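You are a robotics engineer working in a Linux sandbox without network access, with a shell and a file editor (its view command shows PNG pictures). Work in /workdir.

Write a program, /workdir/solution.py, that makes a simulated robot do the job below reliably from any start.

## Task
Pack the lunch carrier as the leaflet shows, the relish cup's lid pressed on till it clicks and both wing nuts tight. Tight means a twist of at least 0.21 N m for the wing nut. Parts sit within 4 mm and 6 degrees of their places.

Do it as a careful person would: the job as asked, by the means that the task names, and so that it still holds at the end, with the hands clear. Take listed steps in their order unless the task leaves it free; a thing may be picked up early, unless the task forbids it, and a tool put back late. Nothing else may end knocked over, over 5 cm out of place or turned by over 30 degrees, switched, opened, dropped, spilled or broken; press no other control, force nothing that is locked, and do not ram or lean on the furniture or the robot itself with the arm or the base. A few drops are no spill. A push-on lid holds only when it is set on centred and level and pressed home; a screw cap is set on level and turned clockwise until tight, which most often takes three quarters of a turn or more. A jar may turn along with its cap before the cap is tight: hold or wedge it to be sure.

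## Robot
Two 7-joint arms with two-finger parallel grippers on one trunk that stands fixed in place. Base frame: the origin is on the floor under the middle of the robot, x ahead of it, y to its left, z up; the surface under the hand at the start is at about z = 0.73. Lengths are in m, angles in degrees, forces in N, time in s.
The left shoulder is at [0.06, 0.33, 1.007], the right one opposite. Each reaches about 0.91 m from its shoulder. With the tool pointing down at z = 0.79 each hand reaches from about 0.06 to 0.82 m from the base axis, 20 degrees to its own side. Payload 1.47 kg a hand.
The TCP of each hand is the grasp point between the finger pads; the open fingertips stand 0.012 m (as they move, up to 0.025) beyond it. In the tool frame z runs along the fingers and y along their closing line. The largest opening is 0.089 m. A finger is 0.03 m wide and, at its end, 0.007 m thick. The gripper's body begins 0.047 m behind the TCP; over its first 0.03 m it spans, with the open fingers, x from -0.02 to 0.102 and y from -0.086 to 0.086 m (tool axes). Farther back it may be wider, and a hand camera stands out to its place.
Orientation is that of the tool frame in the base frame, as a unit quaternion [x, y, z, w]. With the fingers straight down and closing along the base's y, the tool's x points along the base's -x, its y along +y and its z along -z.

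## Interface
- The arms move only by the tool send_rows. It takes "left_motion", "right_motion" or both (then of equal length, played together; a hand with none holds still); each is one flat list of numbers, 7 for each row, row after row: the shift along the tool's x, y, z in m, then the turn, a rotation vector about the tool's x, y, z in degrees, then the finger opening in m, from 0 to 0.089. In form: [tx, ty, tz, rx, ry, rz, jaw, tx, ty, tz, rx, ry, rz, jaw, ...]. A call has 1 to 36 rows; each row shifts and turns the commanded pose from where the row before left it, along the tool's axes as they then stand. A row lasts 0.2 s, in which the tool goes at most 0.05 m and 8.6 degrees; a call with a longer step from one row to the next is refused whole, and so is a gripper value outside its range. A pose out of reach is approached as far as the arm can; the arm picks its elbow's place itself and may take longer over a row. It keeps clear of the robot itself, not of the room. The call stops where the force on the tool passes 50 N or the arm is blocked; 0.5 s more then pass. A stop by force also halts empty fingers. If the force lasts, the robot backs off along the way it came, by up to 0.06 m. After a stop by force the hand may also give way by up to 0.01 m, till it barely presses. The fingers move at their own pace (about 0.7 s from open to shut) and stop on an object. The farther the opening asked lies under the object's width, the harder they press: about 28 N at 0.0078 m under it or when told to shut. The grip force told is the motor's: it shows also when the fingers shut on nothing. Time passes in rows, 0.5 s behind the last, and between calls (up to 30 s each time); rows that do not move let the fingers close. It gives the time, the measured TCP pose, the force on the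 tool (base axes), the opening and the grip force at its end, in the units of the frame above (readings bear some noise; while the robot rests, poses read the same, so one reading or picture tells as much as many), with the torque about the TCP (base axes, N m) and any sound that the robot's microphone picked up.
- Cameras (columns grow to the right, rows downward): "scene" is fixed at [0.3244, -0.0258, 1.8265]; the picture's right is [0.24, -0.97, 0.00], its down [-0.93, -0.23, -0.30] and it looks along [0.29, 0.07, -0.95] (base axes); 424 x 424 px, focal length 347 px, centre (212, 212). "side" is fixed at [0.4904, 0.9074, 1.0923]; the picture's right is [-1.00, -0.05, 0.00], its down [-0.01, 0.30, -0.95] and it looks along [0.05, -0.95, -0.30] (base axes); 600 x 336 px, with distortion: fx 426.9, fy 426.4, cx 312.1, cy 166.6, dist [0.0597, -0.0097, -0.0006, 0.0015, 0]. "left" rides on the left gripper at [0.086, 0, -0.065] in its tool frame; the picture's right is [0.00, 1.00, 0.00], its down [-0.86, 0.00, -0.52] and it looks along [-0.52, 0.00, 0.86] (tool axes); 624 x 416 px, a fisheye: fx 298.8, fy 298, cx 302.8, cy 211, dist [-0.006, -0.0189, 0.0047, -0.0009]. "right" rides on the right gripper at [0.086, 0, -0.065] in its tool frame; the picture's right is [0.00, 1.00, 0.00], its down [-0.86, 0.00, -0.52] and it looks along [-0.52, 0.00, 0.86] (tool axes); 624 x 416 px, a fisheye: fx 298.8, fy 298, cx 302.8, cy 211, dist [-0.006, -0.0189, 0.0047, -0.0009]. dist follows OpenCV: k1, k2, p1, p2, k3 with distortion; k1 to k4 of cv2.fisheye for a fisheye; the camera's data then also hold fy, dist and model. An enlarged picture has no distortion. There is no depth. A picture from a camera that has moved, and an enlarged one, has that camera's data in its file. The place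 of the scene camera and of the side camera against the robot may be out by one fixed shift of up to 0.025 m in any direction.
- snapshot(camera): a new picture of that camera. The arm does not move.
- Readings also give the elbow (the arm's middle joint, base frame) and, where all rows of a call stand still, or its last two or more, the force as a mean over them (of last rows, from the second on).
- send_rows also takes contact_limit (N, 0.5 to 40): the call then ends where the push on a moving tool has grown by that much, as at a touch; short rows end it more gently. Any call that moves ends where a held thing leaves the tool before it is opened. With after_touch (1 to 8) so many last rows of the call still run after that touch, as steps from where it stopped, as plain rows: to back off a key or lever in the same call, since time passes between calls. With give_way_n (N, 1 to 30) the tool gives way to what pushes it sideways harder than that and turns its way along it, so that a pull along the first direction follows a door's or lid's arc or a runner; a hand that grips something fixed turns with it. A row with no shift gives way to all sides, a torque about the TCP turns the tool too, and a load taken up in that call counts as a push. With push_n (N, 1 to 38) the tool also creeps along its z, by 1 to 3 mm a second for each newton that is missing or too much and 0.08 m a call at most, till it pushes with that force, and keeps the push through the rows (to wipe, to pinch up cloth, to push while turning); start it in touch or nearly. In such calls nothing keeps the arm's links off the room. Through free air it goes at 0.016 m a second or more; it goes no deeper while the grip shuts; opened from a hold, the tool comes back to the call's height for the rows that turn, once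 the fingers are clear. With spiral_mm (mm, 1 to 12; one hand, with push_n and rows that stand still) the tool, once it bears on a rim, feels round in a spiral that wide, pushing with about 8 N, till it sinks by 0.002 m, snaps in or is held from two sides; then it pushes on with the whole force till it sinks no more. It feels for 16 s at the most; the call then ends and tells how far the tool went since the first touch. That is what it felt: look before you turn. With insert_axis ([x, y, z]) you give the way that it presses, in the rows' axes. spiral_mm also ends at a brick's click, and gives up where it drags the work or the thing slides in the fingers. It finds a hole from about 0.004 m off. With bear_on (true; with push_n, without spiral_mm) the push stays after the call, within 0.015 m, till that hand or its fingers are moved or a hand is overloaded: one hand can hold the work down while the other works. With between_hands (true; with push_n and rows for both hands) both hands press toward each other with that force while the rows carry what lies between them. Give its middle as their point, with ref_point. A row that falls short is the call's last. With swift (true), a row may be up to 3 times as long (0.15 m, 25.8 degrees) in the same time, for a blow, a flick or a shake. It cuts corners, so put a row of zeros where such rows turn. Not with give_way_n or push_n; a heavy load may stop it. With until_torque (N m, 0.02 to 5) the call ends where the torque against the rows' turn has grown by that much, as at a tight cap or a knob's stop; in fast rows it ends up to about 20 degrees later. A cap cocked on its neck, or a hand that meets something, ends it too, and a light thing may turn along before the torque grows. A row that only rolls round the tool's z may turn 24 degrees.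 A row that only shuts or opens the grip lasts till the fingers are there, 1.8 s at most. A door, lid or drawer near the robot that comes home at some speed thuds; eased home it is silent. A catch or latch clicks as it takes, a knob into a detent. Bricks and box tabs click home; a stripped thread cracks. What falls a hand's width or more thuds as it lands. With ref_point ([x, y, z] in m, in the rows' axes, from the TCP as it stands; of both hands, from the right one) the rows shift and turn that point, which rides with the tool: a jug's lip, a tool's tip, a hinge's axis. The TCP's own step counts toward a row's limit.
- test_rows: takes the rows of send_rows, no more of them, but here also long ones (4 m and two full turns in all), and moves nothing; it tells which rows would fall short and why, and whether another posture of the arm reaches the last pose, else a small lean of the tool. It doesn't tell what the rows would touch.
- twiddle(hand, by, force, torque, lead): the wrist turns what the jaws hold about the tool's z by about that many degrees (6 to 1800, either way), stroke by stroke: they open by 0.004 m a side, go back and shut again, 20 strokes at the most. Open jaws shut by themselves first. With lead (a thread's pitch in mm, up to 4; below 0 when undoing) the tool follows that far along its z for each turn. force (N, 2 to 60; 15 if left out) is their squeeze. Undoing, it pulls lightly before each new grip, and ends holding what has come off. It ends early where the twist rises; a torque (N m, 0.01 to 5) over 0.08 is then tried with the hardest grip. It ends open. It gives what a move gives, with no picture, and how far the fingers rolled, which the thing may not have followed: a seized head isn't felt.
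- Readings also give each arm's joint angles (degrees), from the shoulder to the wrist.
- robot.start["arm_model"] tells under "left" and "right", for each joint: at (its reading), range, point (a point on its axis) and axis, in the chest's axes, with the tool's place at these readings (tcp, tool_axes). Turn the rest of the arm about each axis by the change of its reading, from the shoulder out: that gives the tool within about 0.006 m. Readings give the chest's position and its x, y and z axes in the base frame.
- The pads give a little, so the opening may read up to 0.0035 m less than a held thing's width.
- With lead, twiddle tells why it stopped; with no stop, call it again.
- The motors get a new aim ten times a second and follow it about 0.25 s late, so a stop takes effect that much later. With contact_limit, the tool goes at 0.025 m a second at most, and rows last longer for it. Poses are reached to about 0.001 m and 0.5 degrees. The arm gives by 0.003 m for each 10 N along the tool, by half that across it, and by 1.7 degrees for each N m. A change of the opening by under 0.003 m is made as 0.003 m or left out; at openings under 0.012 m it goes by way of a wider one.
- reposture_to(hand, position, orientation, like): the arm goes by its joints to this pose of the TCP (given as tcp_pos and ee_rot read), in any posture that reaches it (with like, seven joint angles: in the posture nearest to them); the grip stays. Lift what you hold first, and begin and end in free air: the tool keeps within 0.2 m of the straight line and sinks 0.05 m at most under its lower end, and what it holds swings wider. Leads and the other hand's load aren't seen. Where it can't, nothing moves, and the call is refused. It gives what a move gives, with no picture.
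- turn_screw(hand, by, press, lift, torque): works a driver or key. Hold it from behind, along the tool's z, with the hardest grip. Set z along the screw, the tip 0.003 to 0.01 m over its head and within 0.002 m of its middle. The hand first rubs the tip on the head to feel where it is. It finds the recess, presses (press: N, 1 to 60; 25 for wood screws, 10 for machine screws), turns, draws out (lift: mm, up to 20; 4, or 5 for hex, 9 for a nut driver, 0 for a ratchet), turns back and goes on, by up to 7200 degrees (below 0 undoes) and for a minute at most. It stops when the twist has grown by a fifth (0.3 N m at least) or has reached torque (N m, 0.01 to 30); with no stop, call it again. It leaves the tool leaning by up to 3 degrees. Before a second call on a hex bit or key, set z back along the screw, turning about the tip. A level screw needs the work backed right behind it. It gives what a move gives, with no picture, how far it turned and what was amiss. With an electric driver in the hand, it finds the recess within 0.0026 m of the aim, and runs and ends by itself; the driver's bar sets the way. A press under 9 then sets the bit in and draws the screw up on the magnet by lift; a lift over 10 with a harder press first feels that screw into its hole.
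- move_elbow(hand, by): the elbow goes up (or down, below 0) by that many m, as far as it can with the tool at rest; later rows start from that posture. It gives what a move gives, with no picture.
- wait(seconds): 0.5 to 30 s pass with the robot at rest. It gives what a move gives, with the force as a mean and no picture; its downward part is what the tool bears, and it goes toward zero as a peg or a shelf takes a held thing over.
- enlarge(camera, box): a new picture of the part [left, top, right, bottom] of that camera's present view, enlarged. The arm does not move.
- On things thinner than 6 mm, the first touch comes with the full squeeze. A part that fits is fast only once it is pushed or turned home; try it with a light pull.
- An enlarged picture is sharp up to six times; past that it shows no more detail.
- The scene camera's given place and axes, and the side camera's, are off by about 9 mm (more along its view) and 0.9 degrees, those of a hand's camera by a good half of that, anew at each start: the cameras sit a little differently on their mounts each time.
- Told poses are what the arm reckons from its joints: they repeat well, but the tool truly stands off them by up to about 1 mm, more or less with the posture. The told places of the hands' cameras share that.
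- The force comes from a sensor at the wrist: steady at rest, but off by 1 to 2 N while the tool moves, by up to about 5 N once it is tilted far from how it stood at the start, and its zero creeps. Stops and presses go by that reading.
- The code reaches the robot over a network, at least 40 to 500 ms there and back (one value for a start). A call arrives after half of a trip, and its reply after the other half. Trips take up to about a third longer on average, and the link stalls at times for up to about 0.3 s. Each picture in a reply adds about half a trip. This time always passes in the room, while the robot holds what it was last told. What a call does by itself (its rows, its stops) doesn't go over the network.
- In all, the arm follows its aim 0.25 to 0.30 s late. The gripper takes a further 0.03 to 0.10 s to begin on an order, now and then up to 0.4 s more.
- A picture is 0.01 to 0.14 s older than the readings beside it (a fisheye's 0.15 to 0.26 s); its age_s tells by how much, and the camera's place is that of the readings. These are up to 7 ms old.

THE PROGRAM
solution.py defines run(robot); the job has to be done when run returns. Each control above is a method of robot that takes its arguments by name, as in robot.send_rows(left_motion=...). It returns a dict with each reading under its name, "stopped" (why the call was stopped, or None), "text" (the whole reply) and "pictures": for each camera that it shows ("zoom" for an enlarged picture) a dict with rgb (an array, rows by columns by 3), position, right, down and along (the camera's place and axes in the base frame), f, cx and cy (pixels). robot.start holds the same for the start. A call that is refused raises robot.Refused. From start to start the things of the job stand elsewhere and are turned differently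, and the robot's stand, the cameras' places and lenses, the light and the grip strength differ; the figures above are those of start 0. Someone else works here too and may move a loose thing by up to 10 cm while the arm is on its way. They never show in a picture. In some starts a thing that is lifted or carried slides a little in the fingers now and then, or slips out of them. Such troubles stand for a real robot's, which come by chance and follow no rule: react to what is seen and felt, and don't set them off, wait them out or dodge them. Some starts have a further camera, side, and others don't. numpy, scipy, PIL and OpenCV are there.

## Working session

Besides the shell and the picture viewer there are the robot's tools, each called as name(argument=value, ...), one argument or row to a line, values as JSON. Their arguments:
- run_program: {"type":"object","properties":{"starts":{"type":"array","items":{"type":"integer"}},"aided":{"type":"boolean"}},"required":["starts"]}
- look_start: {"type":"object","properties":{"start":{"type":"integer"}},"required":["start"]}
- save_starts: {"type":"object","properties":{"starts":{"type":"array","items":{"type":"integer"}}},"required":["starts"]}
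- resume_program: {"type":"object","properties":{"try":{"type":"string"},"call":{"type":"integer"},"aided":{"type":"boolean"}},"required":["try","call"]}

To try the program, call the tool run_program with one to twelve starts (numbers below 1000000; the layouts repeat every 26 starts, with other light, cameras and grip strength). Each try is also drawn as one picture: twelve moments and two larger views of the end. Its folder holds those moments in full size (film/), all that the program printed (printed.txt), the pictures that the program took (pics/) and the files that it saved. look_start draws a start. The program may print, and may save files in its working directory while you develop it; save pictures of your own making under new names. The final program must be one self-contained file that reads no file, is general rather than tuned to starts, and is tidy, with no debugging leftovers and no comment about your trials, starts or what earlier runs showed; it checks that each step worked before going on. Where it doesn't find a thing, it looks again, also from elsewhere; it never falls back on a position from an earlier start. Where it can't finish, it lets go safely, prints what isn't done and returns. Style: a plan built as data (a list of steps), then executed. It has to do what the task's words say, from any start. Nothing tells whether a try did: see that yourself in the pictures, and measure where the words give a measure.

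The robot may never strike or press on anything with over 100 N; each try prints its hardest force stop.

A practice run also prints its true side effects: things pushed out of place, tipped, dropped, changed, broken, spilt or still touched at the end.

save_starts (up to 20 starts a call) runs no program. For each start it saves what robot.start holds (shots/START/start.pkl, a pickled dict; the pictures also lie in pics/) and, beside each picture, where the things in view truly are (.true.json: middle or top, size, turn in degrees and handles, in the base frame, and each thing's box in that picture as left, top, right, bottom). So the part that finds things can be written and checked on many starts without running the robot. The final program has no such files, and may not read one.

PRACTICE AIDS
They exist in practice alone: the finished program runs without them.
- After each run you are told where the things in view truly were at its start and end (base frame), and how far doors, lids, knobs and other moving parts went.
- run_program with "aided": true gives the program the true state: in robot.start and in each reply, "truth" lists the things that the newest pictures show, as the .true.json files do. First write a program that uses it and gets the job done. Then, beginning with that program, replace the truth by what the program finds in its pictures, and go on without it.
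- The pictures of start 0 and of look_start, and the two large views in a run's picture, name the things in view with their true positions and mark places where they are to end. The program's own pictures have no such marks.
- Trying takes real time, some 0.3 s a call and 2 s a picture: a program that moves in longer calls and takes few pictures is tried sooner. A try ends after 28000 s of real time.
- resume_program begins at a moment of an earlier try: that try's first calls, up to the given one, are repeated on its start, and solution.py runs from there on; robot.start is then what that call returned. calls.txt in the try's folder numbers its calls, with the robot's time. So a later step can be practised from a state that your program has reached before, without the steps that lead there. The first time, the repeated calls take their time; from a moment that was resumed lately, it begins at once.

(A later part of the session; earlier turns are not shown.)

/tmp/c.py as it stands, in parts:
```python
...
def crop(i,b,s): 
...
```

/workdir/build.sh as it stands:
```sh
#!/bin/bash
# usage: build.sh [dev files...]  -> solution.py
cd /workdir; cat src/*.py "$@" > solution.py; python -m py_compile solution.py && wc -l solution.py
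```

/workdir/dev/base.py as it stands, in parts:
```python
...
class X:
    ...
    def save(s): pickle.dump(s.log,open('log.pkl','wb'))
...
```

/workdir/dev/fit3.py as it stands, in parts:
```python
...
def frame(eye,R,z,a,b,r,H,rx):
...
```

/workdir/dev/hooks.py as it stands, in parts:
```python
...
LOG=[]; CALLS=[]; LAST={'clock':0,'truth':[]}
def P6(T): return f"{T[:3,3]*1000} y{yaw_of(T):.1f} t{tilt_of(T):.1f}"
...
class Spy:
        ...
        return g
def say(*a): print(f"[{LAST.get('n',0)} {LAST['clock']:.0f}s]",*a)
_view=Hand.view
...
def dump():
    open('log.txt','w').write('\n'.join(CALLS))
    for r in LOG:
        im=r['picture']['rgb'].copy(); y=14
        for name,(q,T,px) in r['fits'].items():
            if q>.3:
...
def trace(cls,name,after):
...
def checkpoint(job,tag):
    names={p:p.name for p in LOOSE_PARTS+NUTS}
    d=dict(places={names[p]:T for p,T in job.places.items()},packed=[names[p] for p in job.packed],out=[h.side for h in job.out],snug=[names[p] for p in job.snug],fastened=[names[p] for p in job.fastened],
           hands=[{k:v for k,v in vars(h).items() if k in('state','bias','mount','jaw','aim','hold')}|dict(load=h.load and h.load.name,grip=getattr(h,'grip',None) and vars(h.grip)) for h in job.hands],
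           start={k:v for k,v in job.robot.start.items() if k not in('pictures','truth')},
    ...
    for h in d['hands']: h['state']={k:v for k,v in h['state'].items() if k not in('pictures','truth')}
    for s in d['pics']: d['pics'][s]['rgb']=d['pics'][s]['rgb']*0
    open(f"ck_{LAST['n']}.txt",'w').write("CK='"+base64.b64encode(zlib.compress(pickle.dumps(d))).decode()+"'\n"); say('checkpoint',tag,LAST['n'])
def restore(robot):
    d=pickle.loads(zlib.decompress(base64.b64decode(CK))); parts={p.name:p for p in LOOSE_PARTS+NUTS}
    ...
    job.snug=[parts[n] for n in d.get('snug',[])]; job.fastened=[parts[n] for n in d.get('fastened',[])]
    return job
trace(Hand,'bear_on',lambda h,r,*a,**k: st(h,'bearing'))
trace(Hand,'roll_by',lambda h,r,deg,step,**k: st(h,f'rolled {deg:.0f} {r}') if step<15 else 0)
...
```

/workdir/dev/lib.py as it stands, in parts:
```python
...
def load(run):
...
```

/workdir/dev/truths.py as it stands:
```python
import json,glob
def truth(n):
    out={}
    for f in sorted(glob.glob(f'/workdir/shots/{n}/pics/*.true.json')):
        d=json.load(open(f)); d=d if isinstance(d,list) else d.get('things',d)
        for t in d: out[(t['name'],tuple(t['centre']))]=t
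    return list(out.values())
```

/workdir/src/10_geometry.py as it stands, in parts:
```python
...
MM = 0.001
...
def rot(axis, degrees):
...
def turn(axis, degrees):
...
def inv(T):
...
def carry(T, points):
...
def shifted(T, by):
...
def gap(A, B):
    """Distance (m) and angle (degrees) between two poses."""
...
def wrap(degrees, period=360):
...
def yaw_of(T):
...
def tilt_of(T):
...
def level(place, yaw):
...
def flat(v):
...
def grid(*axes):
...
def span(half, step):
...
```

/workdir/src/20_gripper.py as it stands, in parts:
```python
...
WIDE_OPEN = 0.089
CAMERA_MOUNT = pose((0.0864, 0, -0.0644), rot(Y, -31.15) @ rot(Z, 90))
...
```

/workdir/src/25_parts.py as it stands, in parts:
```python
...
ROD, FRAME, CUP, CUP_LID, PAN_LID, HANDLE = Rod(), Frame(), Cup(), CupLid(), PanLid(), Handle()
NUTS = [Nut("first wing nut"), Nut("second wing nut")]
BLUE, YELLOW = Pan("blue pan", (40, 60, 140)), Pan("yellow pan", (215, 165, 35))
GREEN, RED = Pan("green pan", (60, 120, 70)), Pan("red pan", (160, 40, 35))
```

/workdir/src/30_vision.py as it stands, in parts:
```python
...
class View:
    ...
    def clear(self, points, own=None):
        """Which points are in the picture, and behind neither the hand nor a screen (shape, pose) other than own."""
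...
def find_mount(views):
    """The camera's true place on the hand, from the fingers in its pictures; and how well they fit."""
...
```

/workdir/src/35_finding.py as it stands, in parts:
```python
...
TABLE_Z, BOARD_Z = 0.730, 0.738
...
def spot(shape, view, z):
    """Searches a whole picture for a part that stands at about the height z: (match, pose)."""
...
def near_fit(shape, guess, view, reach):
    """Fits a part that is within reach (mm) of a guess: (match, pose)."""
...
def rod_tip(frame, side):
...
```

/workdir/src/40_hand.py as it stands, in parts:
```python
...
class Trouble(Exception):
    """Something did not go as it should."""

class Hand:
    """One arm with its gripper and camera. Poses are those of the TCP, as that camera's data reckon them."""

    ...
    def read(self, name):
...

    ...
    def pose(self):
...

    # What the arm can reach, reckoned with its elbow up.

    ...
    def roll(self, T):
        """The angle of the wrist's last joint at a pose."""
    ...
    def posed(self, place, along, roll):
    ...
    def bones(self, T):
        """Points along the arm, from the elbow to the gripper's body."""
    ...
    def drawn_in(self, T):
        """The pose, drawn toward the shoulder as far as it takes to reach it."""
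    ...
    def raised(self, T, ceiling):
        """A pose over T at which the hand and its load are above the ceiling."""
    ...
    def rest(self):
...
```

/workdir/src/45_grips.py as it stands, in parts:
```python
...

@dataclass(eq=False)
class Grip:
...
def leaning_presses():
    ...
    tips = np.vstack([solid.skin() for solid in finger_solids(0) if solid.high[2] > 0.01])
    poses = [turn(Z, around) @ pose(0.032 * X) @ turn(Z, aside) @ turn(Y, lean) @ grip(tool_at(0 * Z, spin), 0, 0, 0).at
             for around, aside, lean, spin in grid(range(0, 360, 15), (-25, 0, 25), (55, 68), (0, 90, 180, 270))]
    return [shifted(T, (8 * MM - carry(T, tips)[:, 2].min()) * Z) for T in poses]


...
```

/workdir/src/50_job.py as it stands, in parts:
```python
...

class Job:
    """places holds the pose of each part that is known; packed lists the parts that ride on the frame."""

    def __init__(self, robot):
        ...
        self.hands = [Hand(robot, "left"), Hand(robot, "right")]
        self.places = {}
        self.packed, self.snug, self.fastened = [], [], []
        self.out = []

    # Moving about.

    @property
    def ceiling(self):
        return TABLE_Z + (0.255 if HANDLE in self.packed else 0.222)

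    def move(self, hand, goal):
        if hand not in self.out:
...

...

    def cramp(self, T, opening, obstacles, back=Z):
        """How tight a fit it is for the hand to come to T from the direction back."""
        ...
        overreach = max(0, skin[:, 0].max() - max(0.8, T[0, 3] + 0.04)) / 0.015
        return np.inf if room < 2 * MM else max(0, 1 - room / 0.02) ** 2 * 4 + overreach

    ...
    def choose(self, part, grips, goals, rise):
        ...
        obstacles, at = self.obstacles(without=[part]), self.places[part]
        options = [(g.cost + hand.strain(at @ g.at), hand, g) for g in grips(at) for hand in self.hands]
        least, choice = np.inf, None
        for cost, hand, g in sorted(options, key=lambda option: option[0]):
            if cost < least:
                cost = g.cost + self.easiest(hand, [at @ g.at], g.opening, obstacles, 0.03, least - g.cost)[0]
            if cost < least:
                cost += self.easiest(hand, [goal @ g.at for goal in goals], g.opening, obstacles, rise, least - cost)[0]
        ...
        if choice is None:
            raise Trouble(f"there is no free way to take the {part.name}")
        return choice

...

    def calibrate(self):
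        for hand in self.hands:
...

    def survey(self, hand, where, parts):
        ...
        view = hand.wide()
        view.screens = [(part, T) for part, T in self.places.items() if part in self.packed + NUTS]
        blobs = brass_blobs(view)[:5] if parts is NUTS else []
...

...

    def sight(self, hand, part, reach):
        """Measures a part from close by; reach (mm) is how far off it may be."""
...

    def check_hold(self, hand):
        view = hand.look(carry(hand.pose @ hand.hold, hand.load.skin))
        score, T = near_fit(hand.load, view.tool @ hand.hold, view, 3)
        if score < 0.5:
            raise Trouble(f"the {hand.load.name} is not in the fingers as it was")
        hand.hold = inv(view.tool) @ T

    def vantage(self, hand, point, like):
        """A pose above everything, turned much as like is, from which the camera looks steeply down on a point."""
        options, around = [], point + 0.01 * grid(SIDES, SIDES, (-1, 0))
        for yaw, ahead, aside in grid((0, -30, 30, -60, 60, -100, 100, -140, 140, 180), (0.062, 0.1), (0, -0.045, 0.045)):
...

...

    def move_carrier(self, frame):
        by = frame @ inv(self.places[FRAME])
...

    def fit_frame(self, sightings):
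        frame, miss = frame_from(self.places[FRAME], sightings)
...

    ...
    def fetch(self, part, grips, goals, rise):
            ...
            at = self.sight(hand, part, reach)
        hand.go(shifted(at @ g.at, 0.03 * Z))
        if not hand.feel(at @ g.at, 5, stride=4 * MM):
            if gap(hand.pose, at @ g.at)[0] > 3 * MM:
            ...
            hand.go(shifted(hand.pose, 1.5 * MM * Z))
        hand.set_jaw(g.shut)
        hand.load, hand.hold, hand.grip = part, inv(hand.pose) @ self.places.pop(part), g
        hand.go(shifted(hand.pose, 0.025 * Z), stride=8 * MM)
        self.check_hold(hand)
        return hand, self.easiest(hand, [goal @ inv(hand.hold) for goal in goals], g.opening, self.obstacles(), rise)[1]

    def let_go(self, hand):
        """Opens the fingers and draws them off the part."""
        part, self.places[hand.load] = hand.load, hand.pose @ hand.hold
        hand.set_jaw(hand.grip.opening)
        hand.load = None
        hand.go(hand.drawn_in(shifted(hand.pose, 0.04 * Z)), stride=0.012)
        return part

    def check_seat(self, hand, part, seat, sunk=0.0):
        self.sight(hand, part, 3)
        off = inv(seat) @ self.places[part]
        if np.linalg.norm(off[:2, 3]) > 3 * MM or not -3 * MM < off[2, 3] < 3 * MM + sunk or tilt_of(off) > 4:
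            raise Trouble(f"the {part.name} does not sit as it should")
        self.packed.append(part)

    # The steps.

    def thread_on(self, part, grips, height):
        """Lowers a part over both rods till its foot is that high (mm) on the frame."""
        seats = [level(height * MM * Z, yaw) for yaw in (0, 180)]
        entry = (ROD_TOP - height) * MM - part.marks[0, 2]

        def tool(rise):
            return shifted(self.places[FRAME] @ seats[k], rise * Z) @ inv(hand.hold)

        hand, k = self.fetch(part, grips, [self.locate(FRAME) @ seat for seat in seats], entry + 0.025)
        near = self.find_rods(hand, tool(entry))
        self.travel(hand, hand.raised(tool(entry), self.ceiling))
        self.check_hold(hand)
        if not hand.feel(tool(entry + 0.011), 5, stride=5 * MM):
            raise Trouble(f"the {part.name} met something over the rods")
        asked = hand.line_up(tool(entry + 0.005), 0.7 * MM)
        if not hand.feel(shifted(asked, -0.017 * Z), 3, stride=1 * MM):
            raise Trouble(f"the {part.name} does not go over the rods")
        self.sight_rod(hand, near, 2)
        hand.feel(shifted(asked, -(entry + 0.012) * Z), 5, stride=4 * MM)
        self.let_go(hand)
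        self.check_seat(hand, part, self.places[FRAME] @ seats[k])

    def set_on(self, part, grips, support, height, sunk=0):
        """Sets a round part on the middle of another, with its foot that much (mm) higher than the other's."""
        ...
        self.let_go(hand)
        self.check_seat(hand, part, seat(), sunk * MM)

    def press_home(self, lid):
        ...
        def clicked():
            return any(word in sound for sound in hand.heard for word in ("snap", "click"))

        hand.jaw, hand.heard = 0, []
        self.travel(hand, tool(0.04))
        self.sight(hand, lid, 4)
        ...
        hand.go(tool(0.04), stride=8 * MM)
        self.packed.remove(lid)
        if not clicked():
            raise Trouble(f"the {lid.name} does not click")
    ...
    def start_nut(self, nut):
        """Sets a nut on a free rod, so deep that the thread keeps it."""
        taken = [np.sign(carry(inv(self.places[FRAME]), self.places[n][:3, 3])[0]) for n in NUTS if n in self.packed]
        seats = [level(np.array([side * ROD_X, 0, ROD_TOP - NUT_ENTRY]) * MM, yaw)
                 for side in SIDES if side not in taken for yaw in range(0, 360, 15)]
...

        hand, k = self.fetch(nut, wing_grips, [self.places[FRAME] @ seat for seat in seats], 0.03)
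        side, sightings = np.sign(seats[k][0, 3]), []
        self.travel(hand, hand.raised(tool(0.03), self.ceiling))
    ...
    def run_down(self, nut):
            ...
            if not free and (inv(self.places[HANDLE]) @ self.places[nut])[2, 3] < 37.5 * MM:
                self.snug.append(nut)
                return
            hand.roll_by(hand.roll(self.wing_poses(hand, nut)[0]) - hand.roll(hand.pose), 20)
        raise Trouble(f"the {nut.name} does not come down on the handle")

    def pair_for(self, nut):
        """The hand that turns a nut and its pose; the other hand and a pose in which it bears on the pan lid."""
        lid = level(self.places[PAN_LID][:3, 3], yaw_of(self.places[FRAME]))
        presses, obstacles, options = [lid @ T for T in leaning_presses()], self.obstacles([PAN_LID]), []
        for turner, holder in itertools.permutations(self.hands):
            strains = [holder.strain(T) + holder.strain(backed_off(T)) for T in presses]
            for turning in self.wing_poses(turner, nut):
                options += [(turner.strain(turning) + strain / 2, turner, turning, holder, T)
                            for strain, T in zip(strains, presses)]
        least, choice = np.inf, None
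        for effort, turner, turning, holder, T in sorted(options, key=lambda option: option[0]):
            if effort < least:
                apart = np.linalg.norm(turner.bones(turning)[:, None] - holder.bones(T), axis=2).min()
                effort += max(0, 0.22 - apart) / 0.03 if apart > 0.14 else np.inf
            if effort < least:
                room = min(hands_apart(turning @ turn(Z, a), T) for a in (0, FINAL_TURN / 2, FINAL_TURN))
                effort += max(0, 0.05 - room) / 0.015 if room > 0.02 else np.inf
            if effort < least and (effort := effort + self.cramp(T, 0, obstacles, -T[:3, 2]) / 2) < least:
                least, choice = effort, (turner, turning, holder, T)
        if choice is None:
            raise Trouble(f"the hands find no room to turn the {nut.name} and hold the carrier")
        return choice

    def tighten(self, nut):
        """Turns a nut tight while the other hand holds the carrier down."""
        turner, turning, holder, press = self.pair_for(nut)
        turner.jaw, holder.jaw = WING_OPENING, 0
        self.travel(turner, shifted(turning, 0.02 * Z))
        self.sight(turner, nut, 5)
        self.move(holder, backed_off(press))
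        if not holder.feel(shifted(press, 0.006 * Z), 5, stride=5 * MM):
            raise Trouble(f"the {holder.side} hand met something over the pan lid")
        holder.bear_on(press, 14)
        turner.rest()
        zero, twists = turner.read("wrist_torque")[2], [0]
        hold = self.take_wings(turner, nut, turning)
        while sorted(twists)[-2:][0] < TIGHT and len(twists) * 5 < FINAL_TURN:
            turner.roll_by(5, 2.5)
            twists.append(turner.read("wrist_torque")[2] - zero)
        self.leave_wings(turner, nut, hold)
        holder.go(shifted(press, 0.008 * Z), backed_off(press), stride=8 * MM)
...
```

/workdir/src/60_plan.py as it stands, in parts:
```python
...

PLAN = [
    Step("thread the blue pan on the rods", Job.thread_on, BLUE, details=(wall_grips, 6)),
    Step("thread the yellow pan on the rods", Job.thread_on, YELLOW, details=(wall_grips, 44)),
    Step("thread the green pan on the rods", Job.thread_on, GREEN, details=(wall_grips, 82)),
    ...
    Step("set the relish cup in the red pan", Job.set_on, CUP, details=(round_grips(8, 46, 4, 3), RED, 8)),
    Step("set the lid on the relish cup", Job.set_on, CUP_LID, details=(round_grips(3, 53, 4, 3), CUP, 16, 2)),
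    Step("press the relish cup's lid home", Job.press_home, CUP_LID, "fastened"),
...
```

```bash
cd /workdir && python - <<'E'
from PIL import Image
ims=[Image.open(f'shots/{n}/pics/000_scene.png') for n in range(12,40)]
M=Image.new('RGB',(424*4,300*4))
for k,im in enumerate(ims[:16]): M.paste(im.crop((0,20,424,320)),((k%4)*424,(k//4)*300))
M.save('/tmp/m.png')
E
```

```text
(no output)
```

View /tmp/m.png

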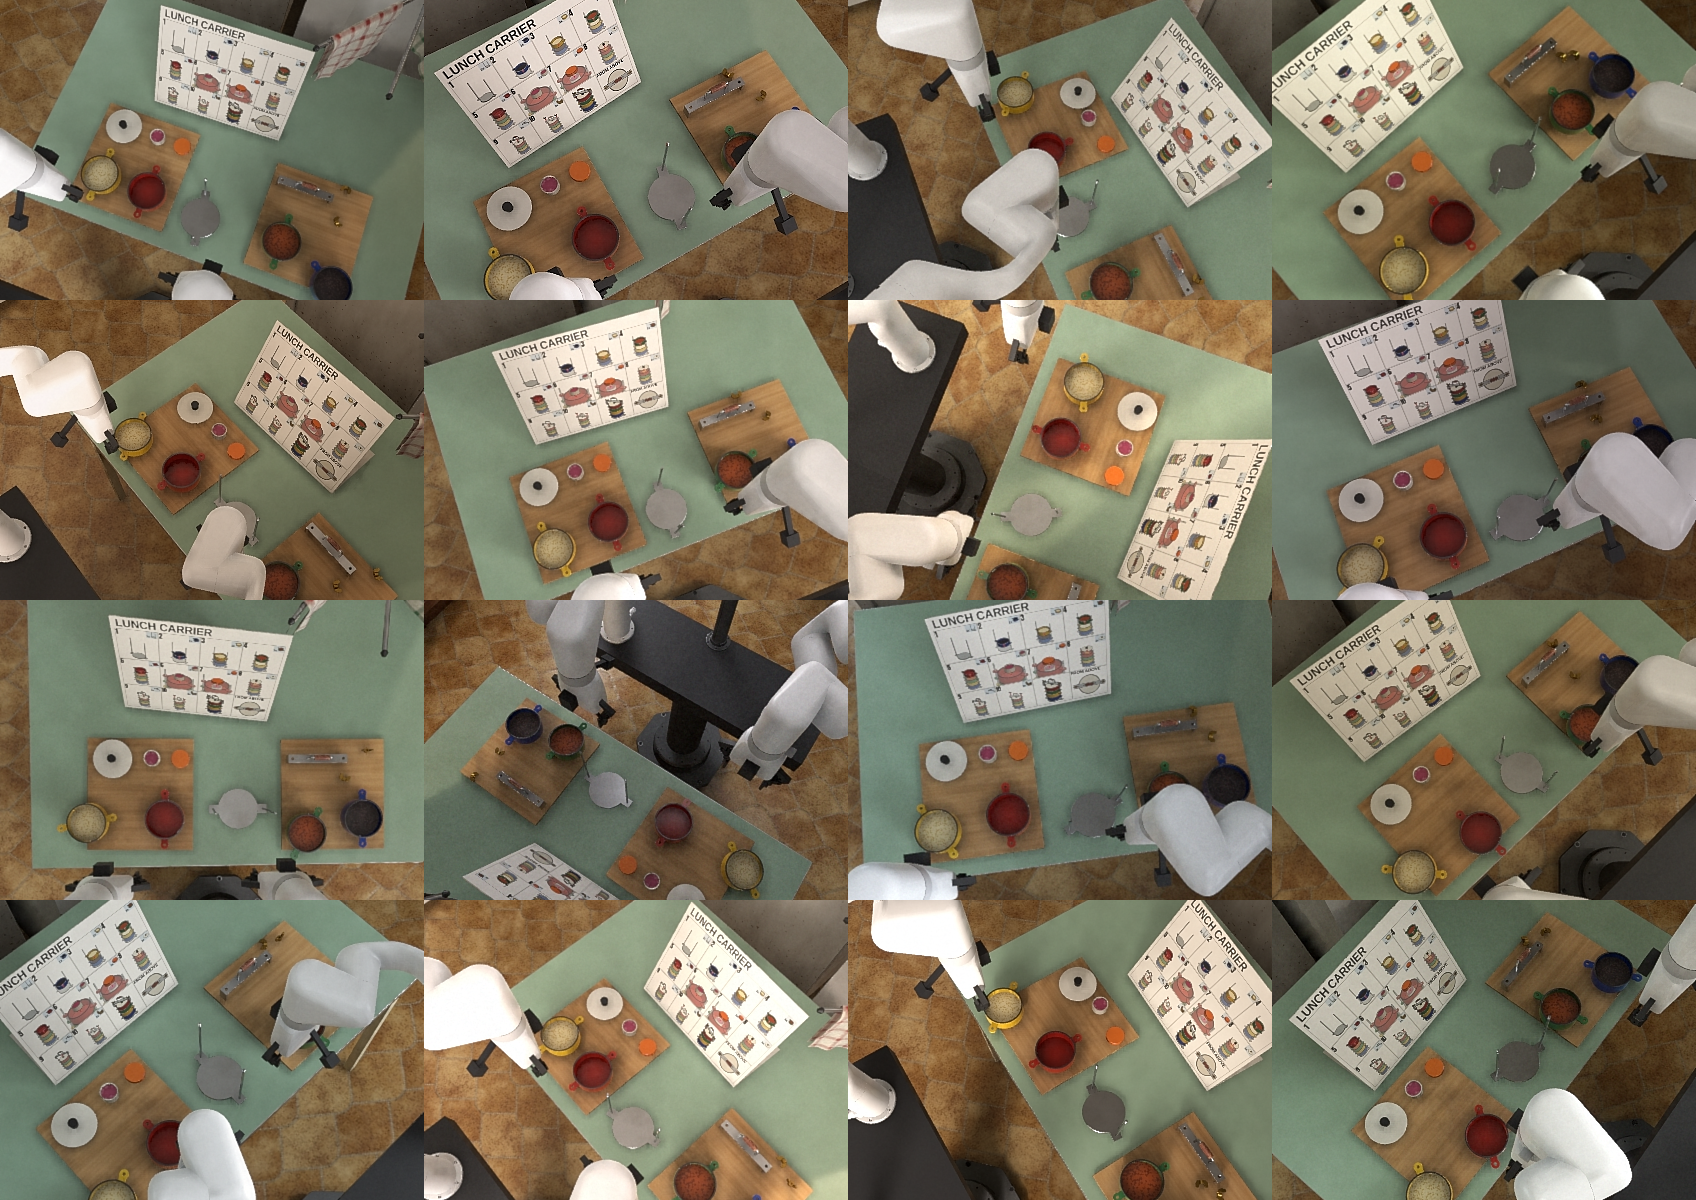

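```bash
cd /workdir && cp -r src /tmp/src_027 && python - <<'E'
import re
def sub(f,a,b,n=1):
    s=open(f).read(); assert s.count(a)>=1,(f,a); assert n!=1 or s.count(a)==1,(f,a,s.count(a)); open(f,'w').write(s.replace(a,b))
f='src/40_hand.py'
sub(f,'''class Hand:
''','''class OutOfReach(Trouble):
    """No grip takes a part from where it is to where it should go."""


class Hand:
''')
sub(f,'''    # What the arm can reach''','''    @property
    def grips_something(self):
        return self.read("opening") > 1.2 * MM and self.read("grasp_force") > 2

    # What the arm can reach''')
f='src/45_grips.py'
sub(f,'''    poses = [turn(Z, around) @ pose(0.032 * X) @ turn(Z, aside) @ turn(Y, lean) @ grip(tool_at(0 * Z, spin), 0, 0, 0).at
             for around, aside, lean, spin in grid(range(0, 360, 15), (-25, 0, 25), (55, 68), (0, 90, 180, 270))]
''','''    poses = [turn(Z, around) @ pose(0.04 * X) @ turn(Z, aside) @ turn(Y, lean) @ grip(tool_at(0 * Z, spin), 0, 0, 0).at
             for around, aside, lean, spin in grid(range(0, 360, 15), span(50, 25), (55, 68), (0, 90, 180, 270))]
''')
open(f,'a').write('''

def end_grips(at):
    """Grips on a lying nut from its foot to its wing tops."""
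    middle, yaw = carry(at, 9.4 * MM * Z) / MM, np.degrees(np.arctan2(at[1, 2], at[0, 2])) + 90
    floor = carry(at, NUTS[0].skin)[:, 2].min() / MM + 1
    return [grip(inv(at) @ tool_at((*middle[:2], floor + 0.28 * abs(lean)), yaw + flip, lean), 18.7, 6, 8, abs(lean) / 10)
            for flip, lean in grid((0, 180), span(24, 6))]
''')
f='src/50_job.py'
sub(f,'''    """places holds the pose of each part that is known; packed lists the parts that ride on the frame."""
''','''    """places holds the pose of each part that is known, homes the pose that each part was first taken from.
    packed lists the parts that ride on the frame; aimed is the part last brought to it, with its seat."""
''')
sub(f,'''        self.places = {}
        self.packed, self.snug, self.fastened = [], [], []
        self.out = []
''','''        self.places, self.homes, self.aimed = {}, {}, None
        self.found, self.packed, self.snug, self.fastened = [], [], [], []
        self.out, self.tried = [], []
''')
sub(f,'''    def cramp(self, T, opening, obstacles, back=Z):''','''    def cramp(self, T, opening, obstacles, back=Z, margin=2 * MM):''')
sub(f,"np.inf if room < 2 * MM else","np.inf if room < margin else")
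sub(f,'''        options = [(g.cost + hand.strain(at @ g.at), hand, g) for g in grips(at) for hand in self.hands]
        least, choice = np.inf, None
        for cost, hand, g in sorted(options, key=lambda option: option[0]):
            if cost < least:
                cost = g.cost + self.easiest(hand, [at @ g.at], g.opening, obstacles, 0.03, least - g.cost)[0]
''','''        options, least, choice = grips(at), np.inf, None
        for g in options:
            g.cost += sum(p is part and gap(T, at @ g.at)[1] < 12 for p, T in self.tried)
        options = [(g.cost + hand.strain(at @ g.at), hand, g) for g in options for hand in self.hands]
        for cost, hand, g in sorted(options, key=lambda option: option[0]):
            if cost < least:
                cost = g.cost + self.easiest(hand, [at @ g.at], g.opening, obstacles, 0.03, least - g.cost)[0]
''')
sub(f,'raise Trouble(f"there is no free way to take','raise OutOfReach(f"there is no free way to take')
s=open(f).read()
a=s.index('    def calibrate(self):'); b=s.index('        view.screens = [(part, T) for part, T in self.places.items() if part in self.packed + NUTS]')
s=s[:a]+'''    def calibrate(self, hand):
        for y in (0.32, 0.2, 0.42, 0.26):
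            hand.jaw = 0.05
            self.travel(hand, hand.posed(np.array([0.52, y * hand.outward, 1.0]), -Z, 0))
            mount, quality = find_mount([hand.zoom([180, 190, 430, 416])])
            if quality > 0.8:
                hand.mount = mount
                return
        raise Trouble(f"the {hand.side} camera does not show its fingers clearly")

    def overlook(self, hand, place):
        """A wide picture, nearly straight down, with the TCP at that place."""
        hand.jaw = WIDE_OPEN
        self.travel(hand, pose(place, rot(Y, -20) @ rot(X, 180)))
        return hand.wide()

    def survey(self, hand, where, parts):
        """Looks over the table from one place for those of the parts that are not known."""
        view = self.overlook(hand, (where[0], 0.03 + where[1] * hand.outward, 1.0))
'''+s[b:]
a=s.index('    def check_hold(self, hand):'); b=s.index('    def vantage(')
s=s[:a]+'''    def check_hold(self, hand):
        for reach in (3, 10):
            view = hand.look(carry(hand.pose @ hand.hold, hand.load.skin), (reach + 3) * MM)
            score, T = near_fit(hand.load, view.tool @ hand.hold, view, reach)
            if score > 0.5 and hand.grips_something:
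                hand.hold = inv(view.tool) @ T
                return
        raise Trouble(f"the {hand.load.name} is not in the fingers as it was")

'''+s[b:]
a=s.index('    def move_carrier('); b=s.index('    def fit_frame(')
s=s[:a]+'''    def side_of(self, nut):
        return np.sign(carry(inv(self.places[FRAME]), self.places[nut][:3, 3])[0])

    def move_carrier(self, frame):
        by = frame @ inv(self.places[FRAME])
        for part in [FRAME] + self.packed:
            self.places[part] = by @ self.places[part]
            if part in NUTS:
                self.places[part][:2, 3] = rod_tip(frame, self.side_of(part))[:2, 3]

    def follow(self, top, seen):
        """Moves the carrier as a whole so that its topmost part is where it was seen."""
        was = self.places[top]
        by = level(flat(seen[:3, 3]), wrap(yaw_of(seen) - yaw_of(was), 180)) @ pose(-flat(was[:3, 3]))
        self.move_carrier(by @ self.places[FRAME])

    def find_carrier(self):
        """Finds the carrier by the part that was last threaded on it."""
        hand = self.out[0]
        for ahead, aside in ((0, 0), (0, 0.08), (0, -0.08), (0.07, 0), (-0.07, 0)):
            x, y = self.places[FRAME][:2, 3]
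            view = self.overlook(hand, (x - 0.05 + ahead, y + aside, 1.04))
            self.check_landing(hand)
            top = [part for part in [FRAME] + self.packed if part.period and part not in NUTS][-1]
            for score, seen in (near_fit(top, self.places[top], view, 8), spot(top, view, self.places[top][2, 3])):
                if score > 0.35:
                    before = dict(self.places)
                    self.follow(top, seen)
                    score, seen = self.measure(hand, top, self.places[top], 3)
                    if score > 0.5:
                        return self.follow(top, seen)
                    self.places = before
        raise Trouble("the carrier is nowhere to be seen")

    def check_landing(self, hand):
        """Looks on the carrier for a part that got lost on its way there."""
        if self.aimed and self.aimed[0] not in self.places:
            part, seat = self.aimed
            score, T = self.measure(hand, part, seat, 5 if part in NUTS else 24)
            if score > 0.55:
                self.places[part] = T
                self.packed += [part] * sits(part, T, seat)
        self.aimed = None

'''+s[b:]
a=s.index('    def sight(self, hand, part, reach):'); b=s.index('    def check_hold(')
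s=s[:a]+'''    def measure(self, hand, part, guess, reach):
        """Fits a part from close by, within reach (mm) of a guess: (match, pose)."""
        return near_fit(part, guess, self.look(hand, carry(guess, part.skin), reach * MM), reach)

    def sight(self, hand, part, reach):
        score, T = self.measure(hand, part, self.places[part], reach)
        if score < 0.55:
            raise Trouble(f"the {part.name} is no longer where it was")
        self.places[part] = T
        return T

'''+s[b:]
open(f,'w').write(s)
sub(f,'''class Job:
''','''def sits(part, T, seat):
    """Whether a part at the pose T is on its seat."""
    off = inv(seat) @ T
    turned = len(part.marks) > 1 and abs(wrap(yaw_of(off), 180)) > 4
    return bool(np.linalg.norm(off[:2, 3]) < 3 * MM and abs(off[2, 3]) < 4 * MM and tilt_of(off) < 4 and not turned)


class Job:
''')
sub(f,'''        hand.go(shifted(at @ g.at, 0.03 * Z))
''','''        self.tried.append((part, at @ g.at))
        hand.go(shifted(at @ g.at, 0.03 * Z))
''')
sub(f,'''        hand.set_jaw(g.shut)
        hand.load, hand.hold, hand.grip = part, inv(hand.pose) @ self.places.pop(part), g
        hand.go(shifted(hand.pose, 0.025 * Z), stride=8 * MM)
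        self.check_hold(hand)
        return hand, self.easiest(hand, [goal @ inv(hand.hold) for goal in goals], g.opening, self.obstacles(), rise)[1]
''','''        hand.set_jaw(g.shut)
        self.homes.setdefault(part, at)
        hand.load, hand.hold, hand.grip, hand.heard = part, inv(hand.pose) @ self.places.pop(part), g, []
        hand.go(shifted(hand.pose, 0.025 * Z), stride=8 * MM)
        self.check_hold(hand)
        k = self.easiest(hand, [goal @ inv(hand.hold) for goal in goals], g.opening, self.obstacles(), rise)[1]
        if k is None:
            raise Trouble(f"the {part.name} lies awkwardly in the fingers")
        self.aimed = part, goals[k]
        return hand, k
''')
s=open(f).read()
a=s.index('    def let_go(self, hand):'); b=s.index('    def thread_on(')
s=s[:a]+'''    def let_go(self, hand):
        """Opens the fingers and draws them off the part."""
        self.places[hand.load], hand.load = hand.pose @ hand.hold, None
        hand.set_jaw(hand.grip.opening)
        hand.go(hand.drawn_in(shifted(hand.pose, 0.04 * Z)), stride=0.012)

    def put_down(self, hand, place):
        """Sets what a hand holds down on the table or a board, at about that pose."""
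        T = place @ inv(hand.hold)
        self.travel(hand, hand.drawn_in(shifted(T, 0.06 * Z)))
        hand.feel(shifted(T, -0.015 * Z), 3, stride=3 * MM)
        self.let_go(hand)

    def bring_near(self, nut):
        """Moves a nut that lies far out to where a pan stood."""
        at = self.places[nut]
        rise = (BOARD_Z - carry(at, nut.skin)[:, 2].min()) * Z
        goals = [shifted(at, flat((self.homes[pan] - at)[:3, 3]) + rise) for pan in (BLUE, YELLOW, GREEN, RED)]
        hand, k = self.fetch(nut, end_grips, goals, 0.03)
        self.homes[nut], self.aimed = goals[k], None
        self.put_down(hand, goals[k])

    def check_seat(self, hand, part, seat):
        if not sits(part, self.sight(hand, part, 3), seat):
            raise Trouble(f"the {part.name} does not sit as it should")
        self.packed.append(part)
        self.aimed = None

    def free_hands(self):
        """Takes the hands off the work, putting back whatever they still carry."""
        for hand in self.out[::-1]:
            hand.rest()
            hand.aim = hand.told
            if hand.load and hand.grips_something:
                hand.feel(hand.raised(hand.pose, self.ceiling), 12, stride=5 * MM)
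                self.put_down(hand, self.homes[hand.load])
            elif hand.pose[2, 3] < self.ceiling:
                if hand.grips_something:
                    hand.set_jaw(hand.read("opening") + 0.012)
                hand.load = None
                hand.go(hand.drawn_in(backed_off(hand.pose)), stride=8 * MM)
            hand.load = None

    def retire(self):
        self.free_hands()
        for hand in self.out[::-1]:
            self.park(hand)

    # The steps.

    def take_stock(self, frame):
        """With the hands free, looks anew for the loose parts and the carrier."""
        self.free_hands()
        self.places = {part: T for part, T in self.places.items() if part in [frame] + self.packed}
        for hand in self.hands:
            if hand.mount is CAMERA_MOUNT:
                self.calibrate(hand)
            self.survey(hand, SURVEY_SPOTS[0], LOOSE_PARTS)
        self.locate(frame)
        self.find_carrier()
        self.found.append(frame)

'''+s[b:]
s=s.replace('def set_on(self, part, grips, support, height, sunk=0):','def set_on(self, part, grips, support, height):').replace('self.check_seat(hand, part, seat(), sunk * MM)','self.check_seat(hand, part, seat())')
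s=s.replace('''            return any(word in sound for sound in hand.heard for word in ("snap", "click"))

        hand.jaw, hand.heard = 0, []
''','''            return any(word in sound for h in self.hands for sound in h.heard for word in ("snap", "click"))

        hand.jaw = 0
''')
s=s.replace("hand.load, hand.hold, hand.grip, hand.heard = part, inv(hand.pose) @ self.places.pop(part), g, []","""hand.load, hand.hold, hand.grip = part, inv(hand.pose) @ self.places.pop(part), g
        for each in self.hands:
            each.heard.clear()""")
s=s.replace('''        taken = [np.sign(carry(inv(self.places[FRAME]), self.places[n][:3, 3])[0]) for n in NUTS if n in self.packed]
''','''        taken = [self.side_of(other) for other in NUTS if other in self.packed]
''')
s=s.replace('''        hand, k = self.fetch(nut, wing_grips, [self.places[FRAME] @ seat for seat in seats], 0.03)
''','''        goals = [self.places[FRAME] @ seat for seat in seats]
        try:
            hand, k = self.fetch(nut, wing_grips, goals, 0.03)
        except OutOfReach:
            self.bring_near(nut)
            hand, k = self.fetch(nut, wing_grips, goals, 0.03)
''')
s=s.replace('''                self.snug.append(nut)
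                return
''','''                self.snug.append(nut)
                return self.find_carrier()
''')
a=s.index('    def pair_for(self, nut):')
s=s[:a]+'''    def pair_for(self, nut):
        """The hand that turns a nut and its pose; the other hand and a pose in which it bears on the pan lid."""
        lid = level(self.places[PAN_LID][:3, 3], yaw_of(self.places[FRAME]))
        presses, options = [lid @ T for T in leaning_presses()], []
        obstacles = self.obstacles(without=[PAN_LID, RED, CUP, CUP_LID])
        for turner, holder in itertools.permutations(self.hands):
            strains = [holder.strain(T) + holder.strain(backed_off(T)) for T in presses]
            for turning in self.wing_poses(turner, nut):
                options += [(turner.strain(turning) + strain / 2, turner, turning, holder, T)
                            for strain, T in zip(strains, presses)]
        least, choice = np.inf, None
        for effort, turner, turning, holder, T in sorted(options, key=lambda option: option[0]):
            if effort < least:
                apart = np.linalg.norm(turner.bones(turning)[:, None] - holder.bones(T), axis=2).min()
                effort += max(0, 0.22 - apart) / 0.03 if apart > 0.14 else np.inf
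            if effort < least:
                room = min(hands_apart(turning @ turn(Z, a), T) for a in (0, FINAL_TURN / 2, FINAL_TURN))
                effort += max(0, 0.05 - room) / 0.015 if room > 0.02 else np.inf
            for rise in (0.006, 0):
                if effort < least:
                    effort += self.cramp(shifted(T, rise * Z), 0, obstacles, -T[:3, 2], 7 * MM) / 2
            if effort < least:
                least, choice = effort, (turner, turning, holder, T)
        if choice is None:
            raise Trouble(f"the hands find no room to turn the {nut.name} and hold the carrier")
        return choice

    def held_stroke(self, nut):
        """Turns a nut on, with the other hand holding the carrier down, as far as there is room; True once tight."""
        turner, turning, holder, press = self.pair_for(nut)
        turner.jaw, holder.jaw = WING_OPENING, 0
        self.travel(turner, shifted(turning, 0.02 * Z))
        self.sight(turner, nut, 5)
        self.move(holder, backed_off(press))
        if not holder.feel(shifted(press, 0.006 * Z), 5, stride=5 * MM):
            raise Trouble(f"the {holder.side} hand met something over the pan lid")
        holder.bear_on(press, 14)
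        turner.rest()
        zero, twists = turner.read("wrist_torque")[2], [0, 0]
        hold = self.take_wings(turner, nut, turning)
        while (sorted(twists)[-2] < TIGHT and turner.roll(turner.pose) < LAST_ROLL
               and hands_apart(turner.pose @ turn(Z, 5), press) > 0.015):
            turner.roll_by(5, 2.5)
            twists.append(turner.read("wrist_torque")[2] - zero)
        self.leave_wings(turner, nut, hold)
        holder.go(shifted(press, 0.006 * Z), backed_off(press), stride=8 * MM)
        self.park(holder)
        return sorted(twists)[-2] >= TIGHT

    def tighten(self, nut):
        for _ in range(4):
            tight = self.held_stroke(nut)
            self.find_carrier()
            if tight:
                return self.fastened.append(nut)
        raise Trouble(f"the {nut.name} turns on without getting tight")
'''
open(f,'w').write(s)
f='src/60_plan.py'
sub(f,'PLAN = [\n','PLAN = [\n    Step("look over the table and find the frame", Job.take_stock, FRAME, "found"),\n')
sub(f,'CUP, 16, 2)','CUP, 16)')
open(f,'a').write('''
ATTEMPTS = 5


def run(robot):
    """Carries out the first step that is not done, again and again; after a trouble that is the look round."""
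    job, failures = Job(robot), []
    while step := next((step for step in PLAN if not step.done(job)), None):
        try:
            step.action(job, step.part, *step.details)
        except (Trouble, robot.Refused) as trouble:
            print(f"Could not {step.text}: {trouble}.")
            failures.append(step)
            job.found.clear()
            if failures.count(step) == ATTEMPTS:
                break
    for _ in range(ATTEMPTS):
        try:
            job.retire()
            break
        except (Trouble, robot.Refused) as trouble:
            print(f"Could not take the hands away: {trouble}.")
    undone = [step.text for step in PLAN[1:] if not step.done(job)]
    print(f"Not done: {'; '.join(undone)}." if undone else "The carrier is packed and both wing nuts are tight.")
''')
E
sed -i 's/^@dataclass$/@dataclass(eq=False)/' src/60_plan.py; python dev/plan.py 0
```

```text
 0 | s0.0 r L583 b90 sw64 r55 lean68 az109 camz-0.9 s0.0 c1.8 ap230 rm51 | s0.0 l L395 b48 sw110 r51 lean68 az-71 camz0.0 s0.8 c2.6 ap232 rm83 5
 1 | s0.0 r L580 b78 sw71 r59 lean68 az108 camz-0.9 s0.0 c1.8 ap235 rm54 | s0.0 l L341 b59 sw95 r-39 lean68 az-67 camz-0.9 s0.2 c1.8 ap221 rm91 5
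 2 | s0.0 r L599 b89 sw65 r58 lean68 az119 camz-0.9 s0.0 c1.8 ap235 rm55 | s0.0 l L327 b61 sw94 r53 lean68 az-71 camz0.0 s0.1 c2.6 ap232 rm84 6
 3 | s0.0 l L521 b82 sw68 r-49 lean68 az-107 camz-0.9 s0.0 c1.8 ap235 rm56 | s0.0 r L346 b54 sw102 r38 lean68 az73 camz-0.9 s0.4 c1.8 ap235 rm54 5
 4 | s0.3 r L575 b96 sw58 r50 lean68 az115 camz-0.9 s0.0 c1.8 ap221 rm92 | s0.0 l L402 b52 sw104 r50 lean68 az-80 camz0.0 s0.5 c2.6 ap232 rm82 6
 5 | s0.0 r L356 b53 sw104 r-53 lean68 az65 camz-0.0 s0.5 c2.6 ap232 rm36 | s0.0 l L564 b66 sw63 r24 lean55 az-100 camz-0.0 s0.0 c2.6 ap217 rm69 6
 6 | s0.0 r L378 b43 sw119 r35 lean68 az62 camz-0.9 s1.3 c1.8 ap235 rm56 | s0.0 l L584 b88 sw65 r35 lean68 az-108 camz0.0 s0.0 c2.6 ap232 rm82 6
 7 | s0.1 l L561 b86 sw65 r-53 lean68 az-116 camz-0.9 s0.0 c1.8 ap235 rm56 | s0.8 r L411 b67 sw83 r43 lean68 az79 camz-0.9 s0.0 c1.8 ap225 rm92 5
 8 | s0.0 r L602 b100 sw58 r54 lean68 az117 camz-0.9 s0.1 c1.8 ap235 rm55 | s0.0 l L398 b48 sw109 r51 lean68 az-73 camz0.0 s0.7 c2.6 ap232 rm36 6
 9 | s0.0 r L384 b50 sw106 r39 lean68 az70 camz-0.9 s0.5 c1.8 ap235 rm106 | s0.0 l L574 b89 sw64 r-53 lean68 az-110 camz-0.9 s0.0 c1.8 ap235 rm55 6
10 | s0.0 r L355 b55 sw102 r-52 lean68 az65 camz-0.0 s0.4 c2.6 ap232 rm75 | s0.0 l L570 b65 sw63 r22 lean55 az-100 camz-0.0 s0.0 c2.6 ap217 rm67 5
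11 | s0.1 l L360 b45 sw117 r-35 lean68 az-65 camz-0.9 s1.1 c1.7 ap225 rm40 | s0.0 r L554 b93 sw60 r49 lean68 az115 camz-0.9 s0.0 c1.7 ap225 rm42 5
12 | s0.0 l L575 b95 sw60 r-51 lean68 az-122 camz-0.9 s0.0 c1.8 ap225 rm42 | s0.0 l L384 b53 sw103 r51 lean68 az-77 camz0.0 s0.4 c2.6 ap209 rm56 5
13 | s0.0 l L570 b94 sw60 r-50 lean68 az-116 camz-0.9 s0.0 c1.7 ap212 rm63 | s0.5 l L431 b67 sw83 r46 lean68 az-86 camz0.0 s0.0 c2.6 ap215 rm61 5
14 | s0.1 l L566 b88 sw64 r-53 lean68 az-117 camz-0.9 s0.0 c1.7 ap225 rm41 | s0.1 l L385 b47 sw112 r53 lean68 az-72 camz0.0 s0.9 c2.6 ap215 rm29 5
15 | s0.0 r L435 b48 sw106 r43 lean68 az74 camz-0.9 s0.6 c1.8 ap230 rm51 | s0.1 l L593 b91 sw63 r-56 lean68 az-106 camz-0.9 s0.0 c1.8 ap230 rm51 5
16 | s0.0 l L555 b69 sw61 r27 lean55 az-100 camz-0.0 s0.0 c2.6 ap217 rm64 | s0.0 r L371 b48 sw111 r-53 lean68 az65 camz-0.0 s0.8 c2.6 ap232 rm37 5
17 | s0.2 r L404 b57 sw96 r-48 lean68 az83 camz-0.0 s0.2 c2.6 ap209 rm61 | s0.1 r L570 b90 sw63 r53 lean68 az118 camz-0.9 s0.0 c1.7 ap225 rm58 5
18 | s0.2 r L398 b56 sw97 r42 lean68 az75 camz-0.9 s0.2 c1.8 ap225 rm92 | s0.0 l L525 b90 sw61 r-46 lean68 az-115 camz-0.9 s0.0 c1.8 ap221 rm91 5
19 | s0.0 l L594 b91 sw63 r-56 lean68 az-120 camz-0.9 s0.0 c1.8 ap221 rm91 | s0.1 r L334 b60 sw95 r-52 lean68 az75 camz-0.0 s0.2 c2.6 ap232 rm84 5
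20 | s0.3 r L367 b48 sw111 r-53 lean68 az65 camz-0.0 s0.8 c2.6 ap232 rm89 | s0.0 l L430 b45 sw82 r32 lean55 az-80 camz-0.0 s0.3 c2.6 ap217 rm63 6
21 | s0.3 r L604 b93 sw62 r-33 lean68 az115 camz-0.0 s0.1 c2.6 ap232 rm84 | s0.0 l L604 b94 sw62 r-57 lean68 az-115 camz-0.9 s0.1 c1.8 ap230 rm51 6
22 | s0.1 r L351 b51 sw106 r38 lean68 az74 camz-0.9 s0.5 c1.8 ap221 rm91 | s0.0 l L525 b83 sw67 r-49 lean68 az-106 camz-0.9 s0.0 c1.8 ap221 rm92 5
23 | s0.0 l L560 b101 sw52 r-44 lean68 az-118 camz-0.9 s0.0 c1.8 ap225 rm43 | s0.3 r L456 b57 sw93 r-44 lean68 az87 camz-0.0 s0.1 c2.6 ap215 rm64 5
24 | s0.0 l L544 b88 sw64 r-50 lean68 az-107 camz-0.9 s0.0 c1.7 ap212 rm54 | s0.5 r L409 b52 sw103 r-49 lean68 az73 camz-0.0 s0.4 c2.6 ap215 rm41 5
25 | s0.1 l L573 b98 sw57 r-49 lean68 az-116 camz-0.9 s0.0 c1.8 ap221 rm39 | s0.0 r L398 b50 sw107 r-51 lean68 az79 camz-0.0 s0.6 c2.6 ap232 rm83 5
```

```bash
cd /workdir && python - <<'E'
def sub(f,a,b):
    s=open(f).read(); assert s.count(a)==1,(f,a,s.count(a)); open(f,'w').write(s.replace(a,b))
f='src/50_job.py'
sub(f,"self.aimed = part, goals[k]\n","self.aimed = part, inv(self.places[FRAME]) @ goals[k]\n")
sub(f,"            part, seat = self.aimed\n","            part, seat = self.aimed[0], self.places[FRAME] @ self.aimed[1]\n")
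sub(f,"aimed is the part last brought to it, with its seat.","aimed is the part on its way there, with its seat on the frame.")
sub(f,"""        hand.jaw = 0
        self.travel(hand, tool(0.04))
""","""        hand.jaw, self.aimed = 0, (lid, inv(self.places[FRAME]) @ self.places[lid])
        self.packed.remove(lid)
        self.travel(hand, tool(0.04))
""")
sub(f,"""        self.packed.remove(lid)
        if not clicked():""","""        if not clicked():""")
f='dev/hooks.py'
sub(f,"""def say(*a): print(f"[{LAST.get('n',0)} {LAST['clock']:.0f}s]",*a)""","""TRACE=[]
def say(*a): TRACE.append(f"[{LAST.get('n',0)} {LAST['clock']:.0f}s] "+' '.join(str(x) for x in a))
_print=print
def print(*a): say('>>>',*a); _print(f"[{LAST.get('n',0)} {LAST['clock']:.0f}s]",*a)""")
sub(f,"""    open('log.txt','w').write('\\n'.join(CALLS))""","""    open('log.txt','w').write('\\n'.join(CALLS)); open('trace.txt','w').write('\\n'.join(TRACE)+'\\n')""")
sub(f,"""fastened=[names[p] for p in job.fastened],""","""fastened=[names[p] for p in job.fastened],
           homes={names[p]:T for p,T in job.homes.items()},found=[names[p] for p in job.found],aimed=job.aimed and (names[job.aimed[0]],job.aimed[1]),tried=[(names[p],T) for p,T in job.tried],""")
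sub(f,"""('state','bias','mount','jaw','aim','hold')""","""('state','bias','mount','jaw','aim','hold','heard')""")
sub(f,"""    return job
""","""    job.homes={parts[n]:T for n,T in d.get('homes',{}).items()}; job.found=[parts[n] for n in d.get('found',['frame'])]
    job.aimed=d.get('aimed') and (parts[d['aimed'][0]],d['aimed'][1]); job.tried=[(parts[n],T) for n,T in d.get('tried',[])]
    return job
""")
sub(f,"""    for s in d['pics']: d['pics'][s]['rgb']=d['pics'][s]['rgb']*0
""","""    for s in d['pics']: d['pics'][s]['rgb']=d['pics'][s]['rgb']*0
    d['uncalibrated']=[h.side for h in job.hands if h.mount is CAMERA_MOUNT]
""")
open(f,'a').write('''trace(Job,'follow',lambda j,r,top,seen: say('follow',top.name,P6(seen),f"q{LOG[-1]['fits'].get(top.name,[0])[0]:.2f}",'frame',P6(j.places[FRAME])))
trace(Job,'survey',lambda j,r,h,where,parts: say('survey',h.side[0],where,{k:round(v[0],2) for k,v in LOG[-1]['fits'].items()},'known',len(j.places)))
trace(Job,'pair_for',lambda j,r,nut: say('pair',r[0].side,P6(r[1]),'holder',P6(r[3])))
''')
open('dev/x9.py','w').write('''

_run=run
def _wrap(step):
    f=step.action
    def g(job,*a):
        say('####',step.text)
        try: f(job,*a)
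        finally: checkpoint(job,step.text)
    step.action=g
for _s in PLAN: _wrap(_s)
def run(robot):
    t0=_time.time()
    try:
        if 'CK' in globals():
            job=restore(robot); globals()['Job']=lambda r: job; _run(job.robot)
        else: _run(Spy(robot))
    finally:
        say('real time',round(_time.time()-t0),'cpu',round(_time.process_time())); dump()
''')
E
./build.sh dev/hooks.py runs/027_start6/ck_843.txt dev/x9.py && python - <<'E'
import re
s=open('/workdir/solution.py').read()
s=s.replace("job=restore(robot); globals()","job=restore(robot); job.fastened.append(CUP_LID); job.find_carrier(); globals()")
open('/workdir/solution.py','w').write(s)
E
head -3 runs/027_start6/calls.txt; sed -n '841,845p' runs/027_start6/calls.txt | cut -c1-200
```

```text
1788 solution.py
1 8.3 s send_rows
2 9.2 s send_rows
3 10.3 s wait
841 1304.8 s send_rows
842 1305.9 s send_rows
843 1307.9 s send_rows
844 1318.4 s send_rows
845 1319.3 s send_rows
```

```bash
cd /workdir && ./build.sh dev/hooks.py dev/x9.py
```

```text
1787 solution.py
```

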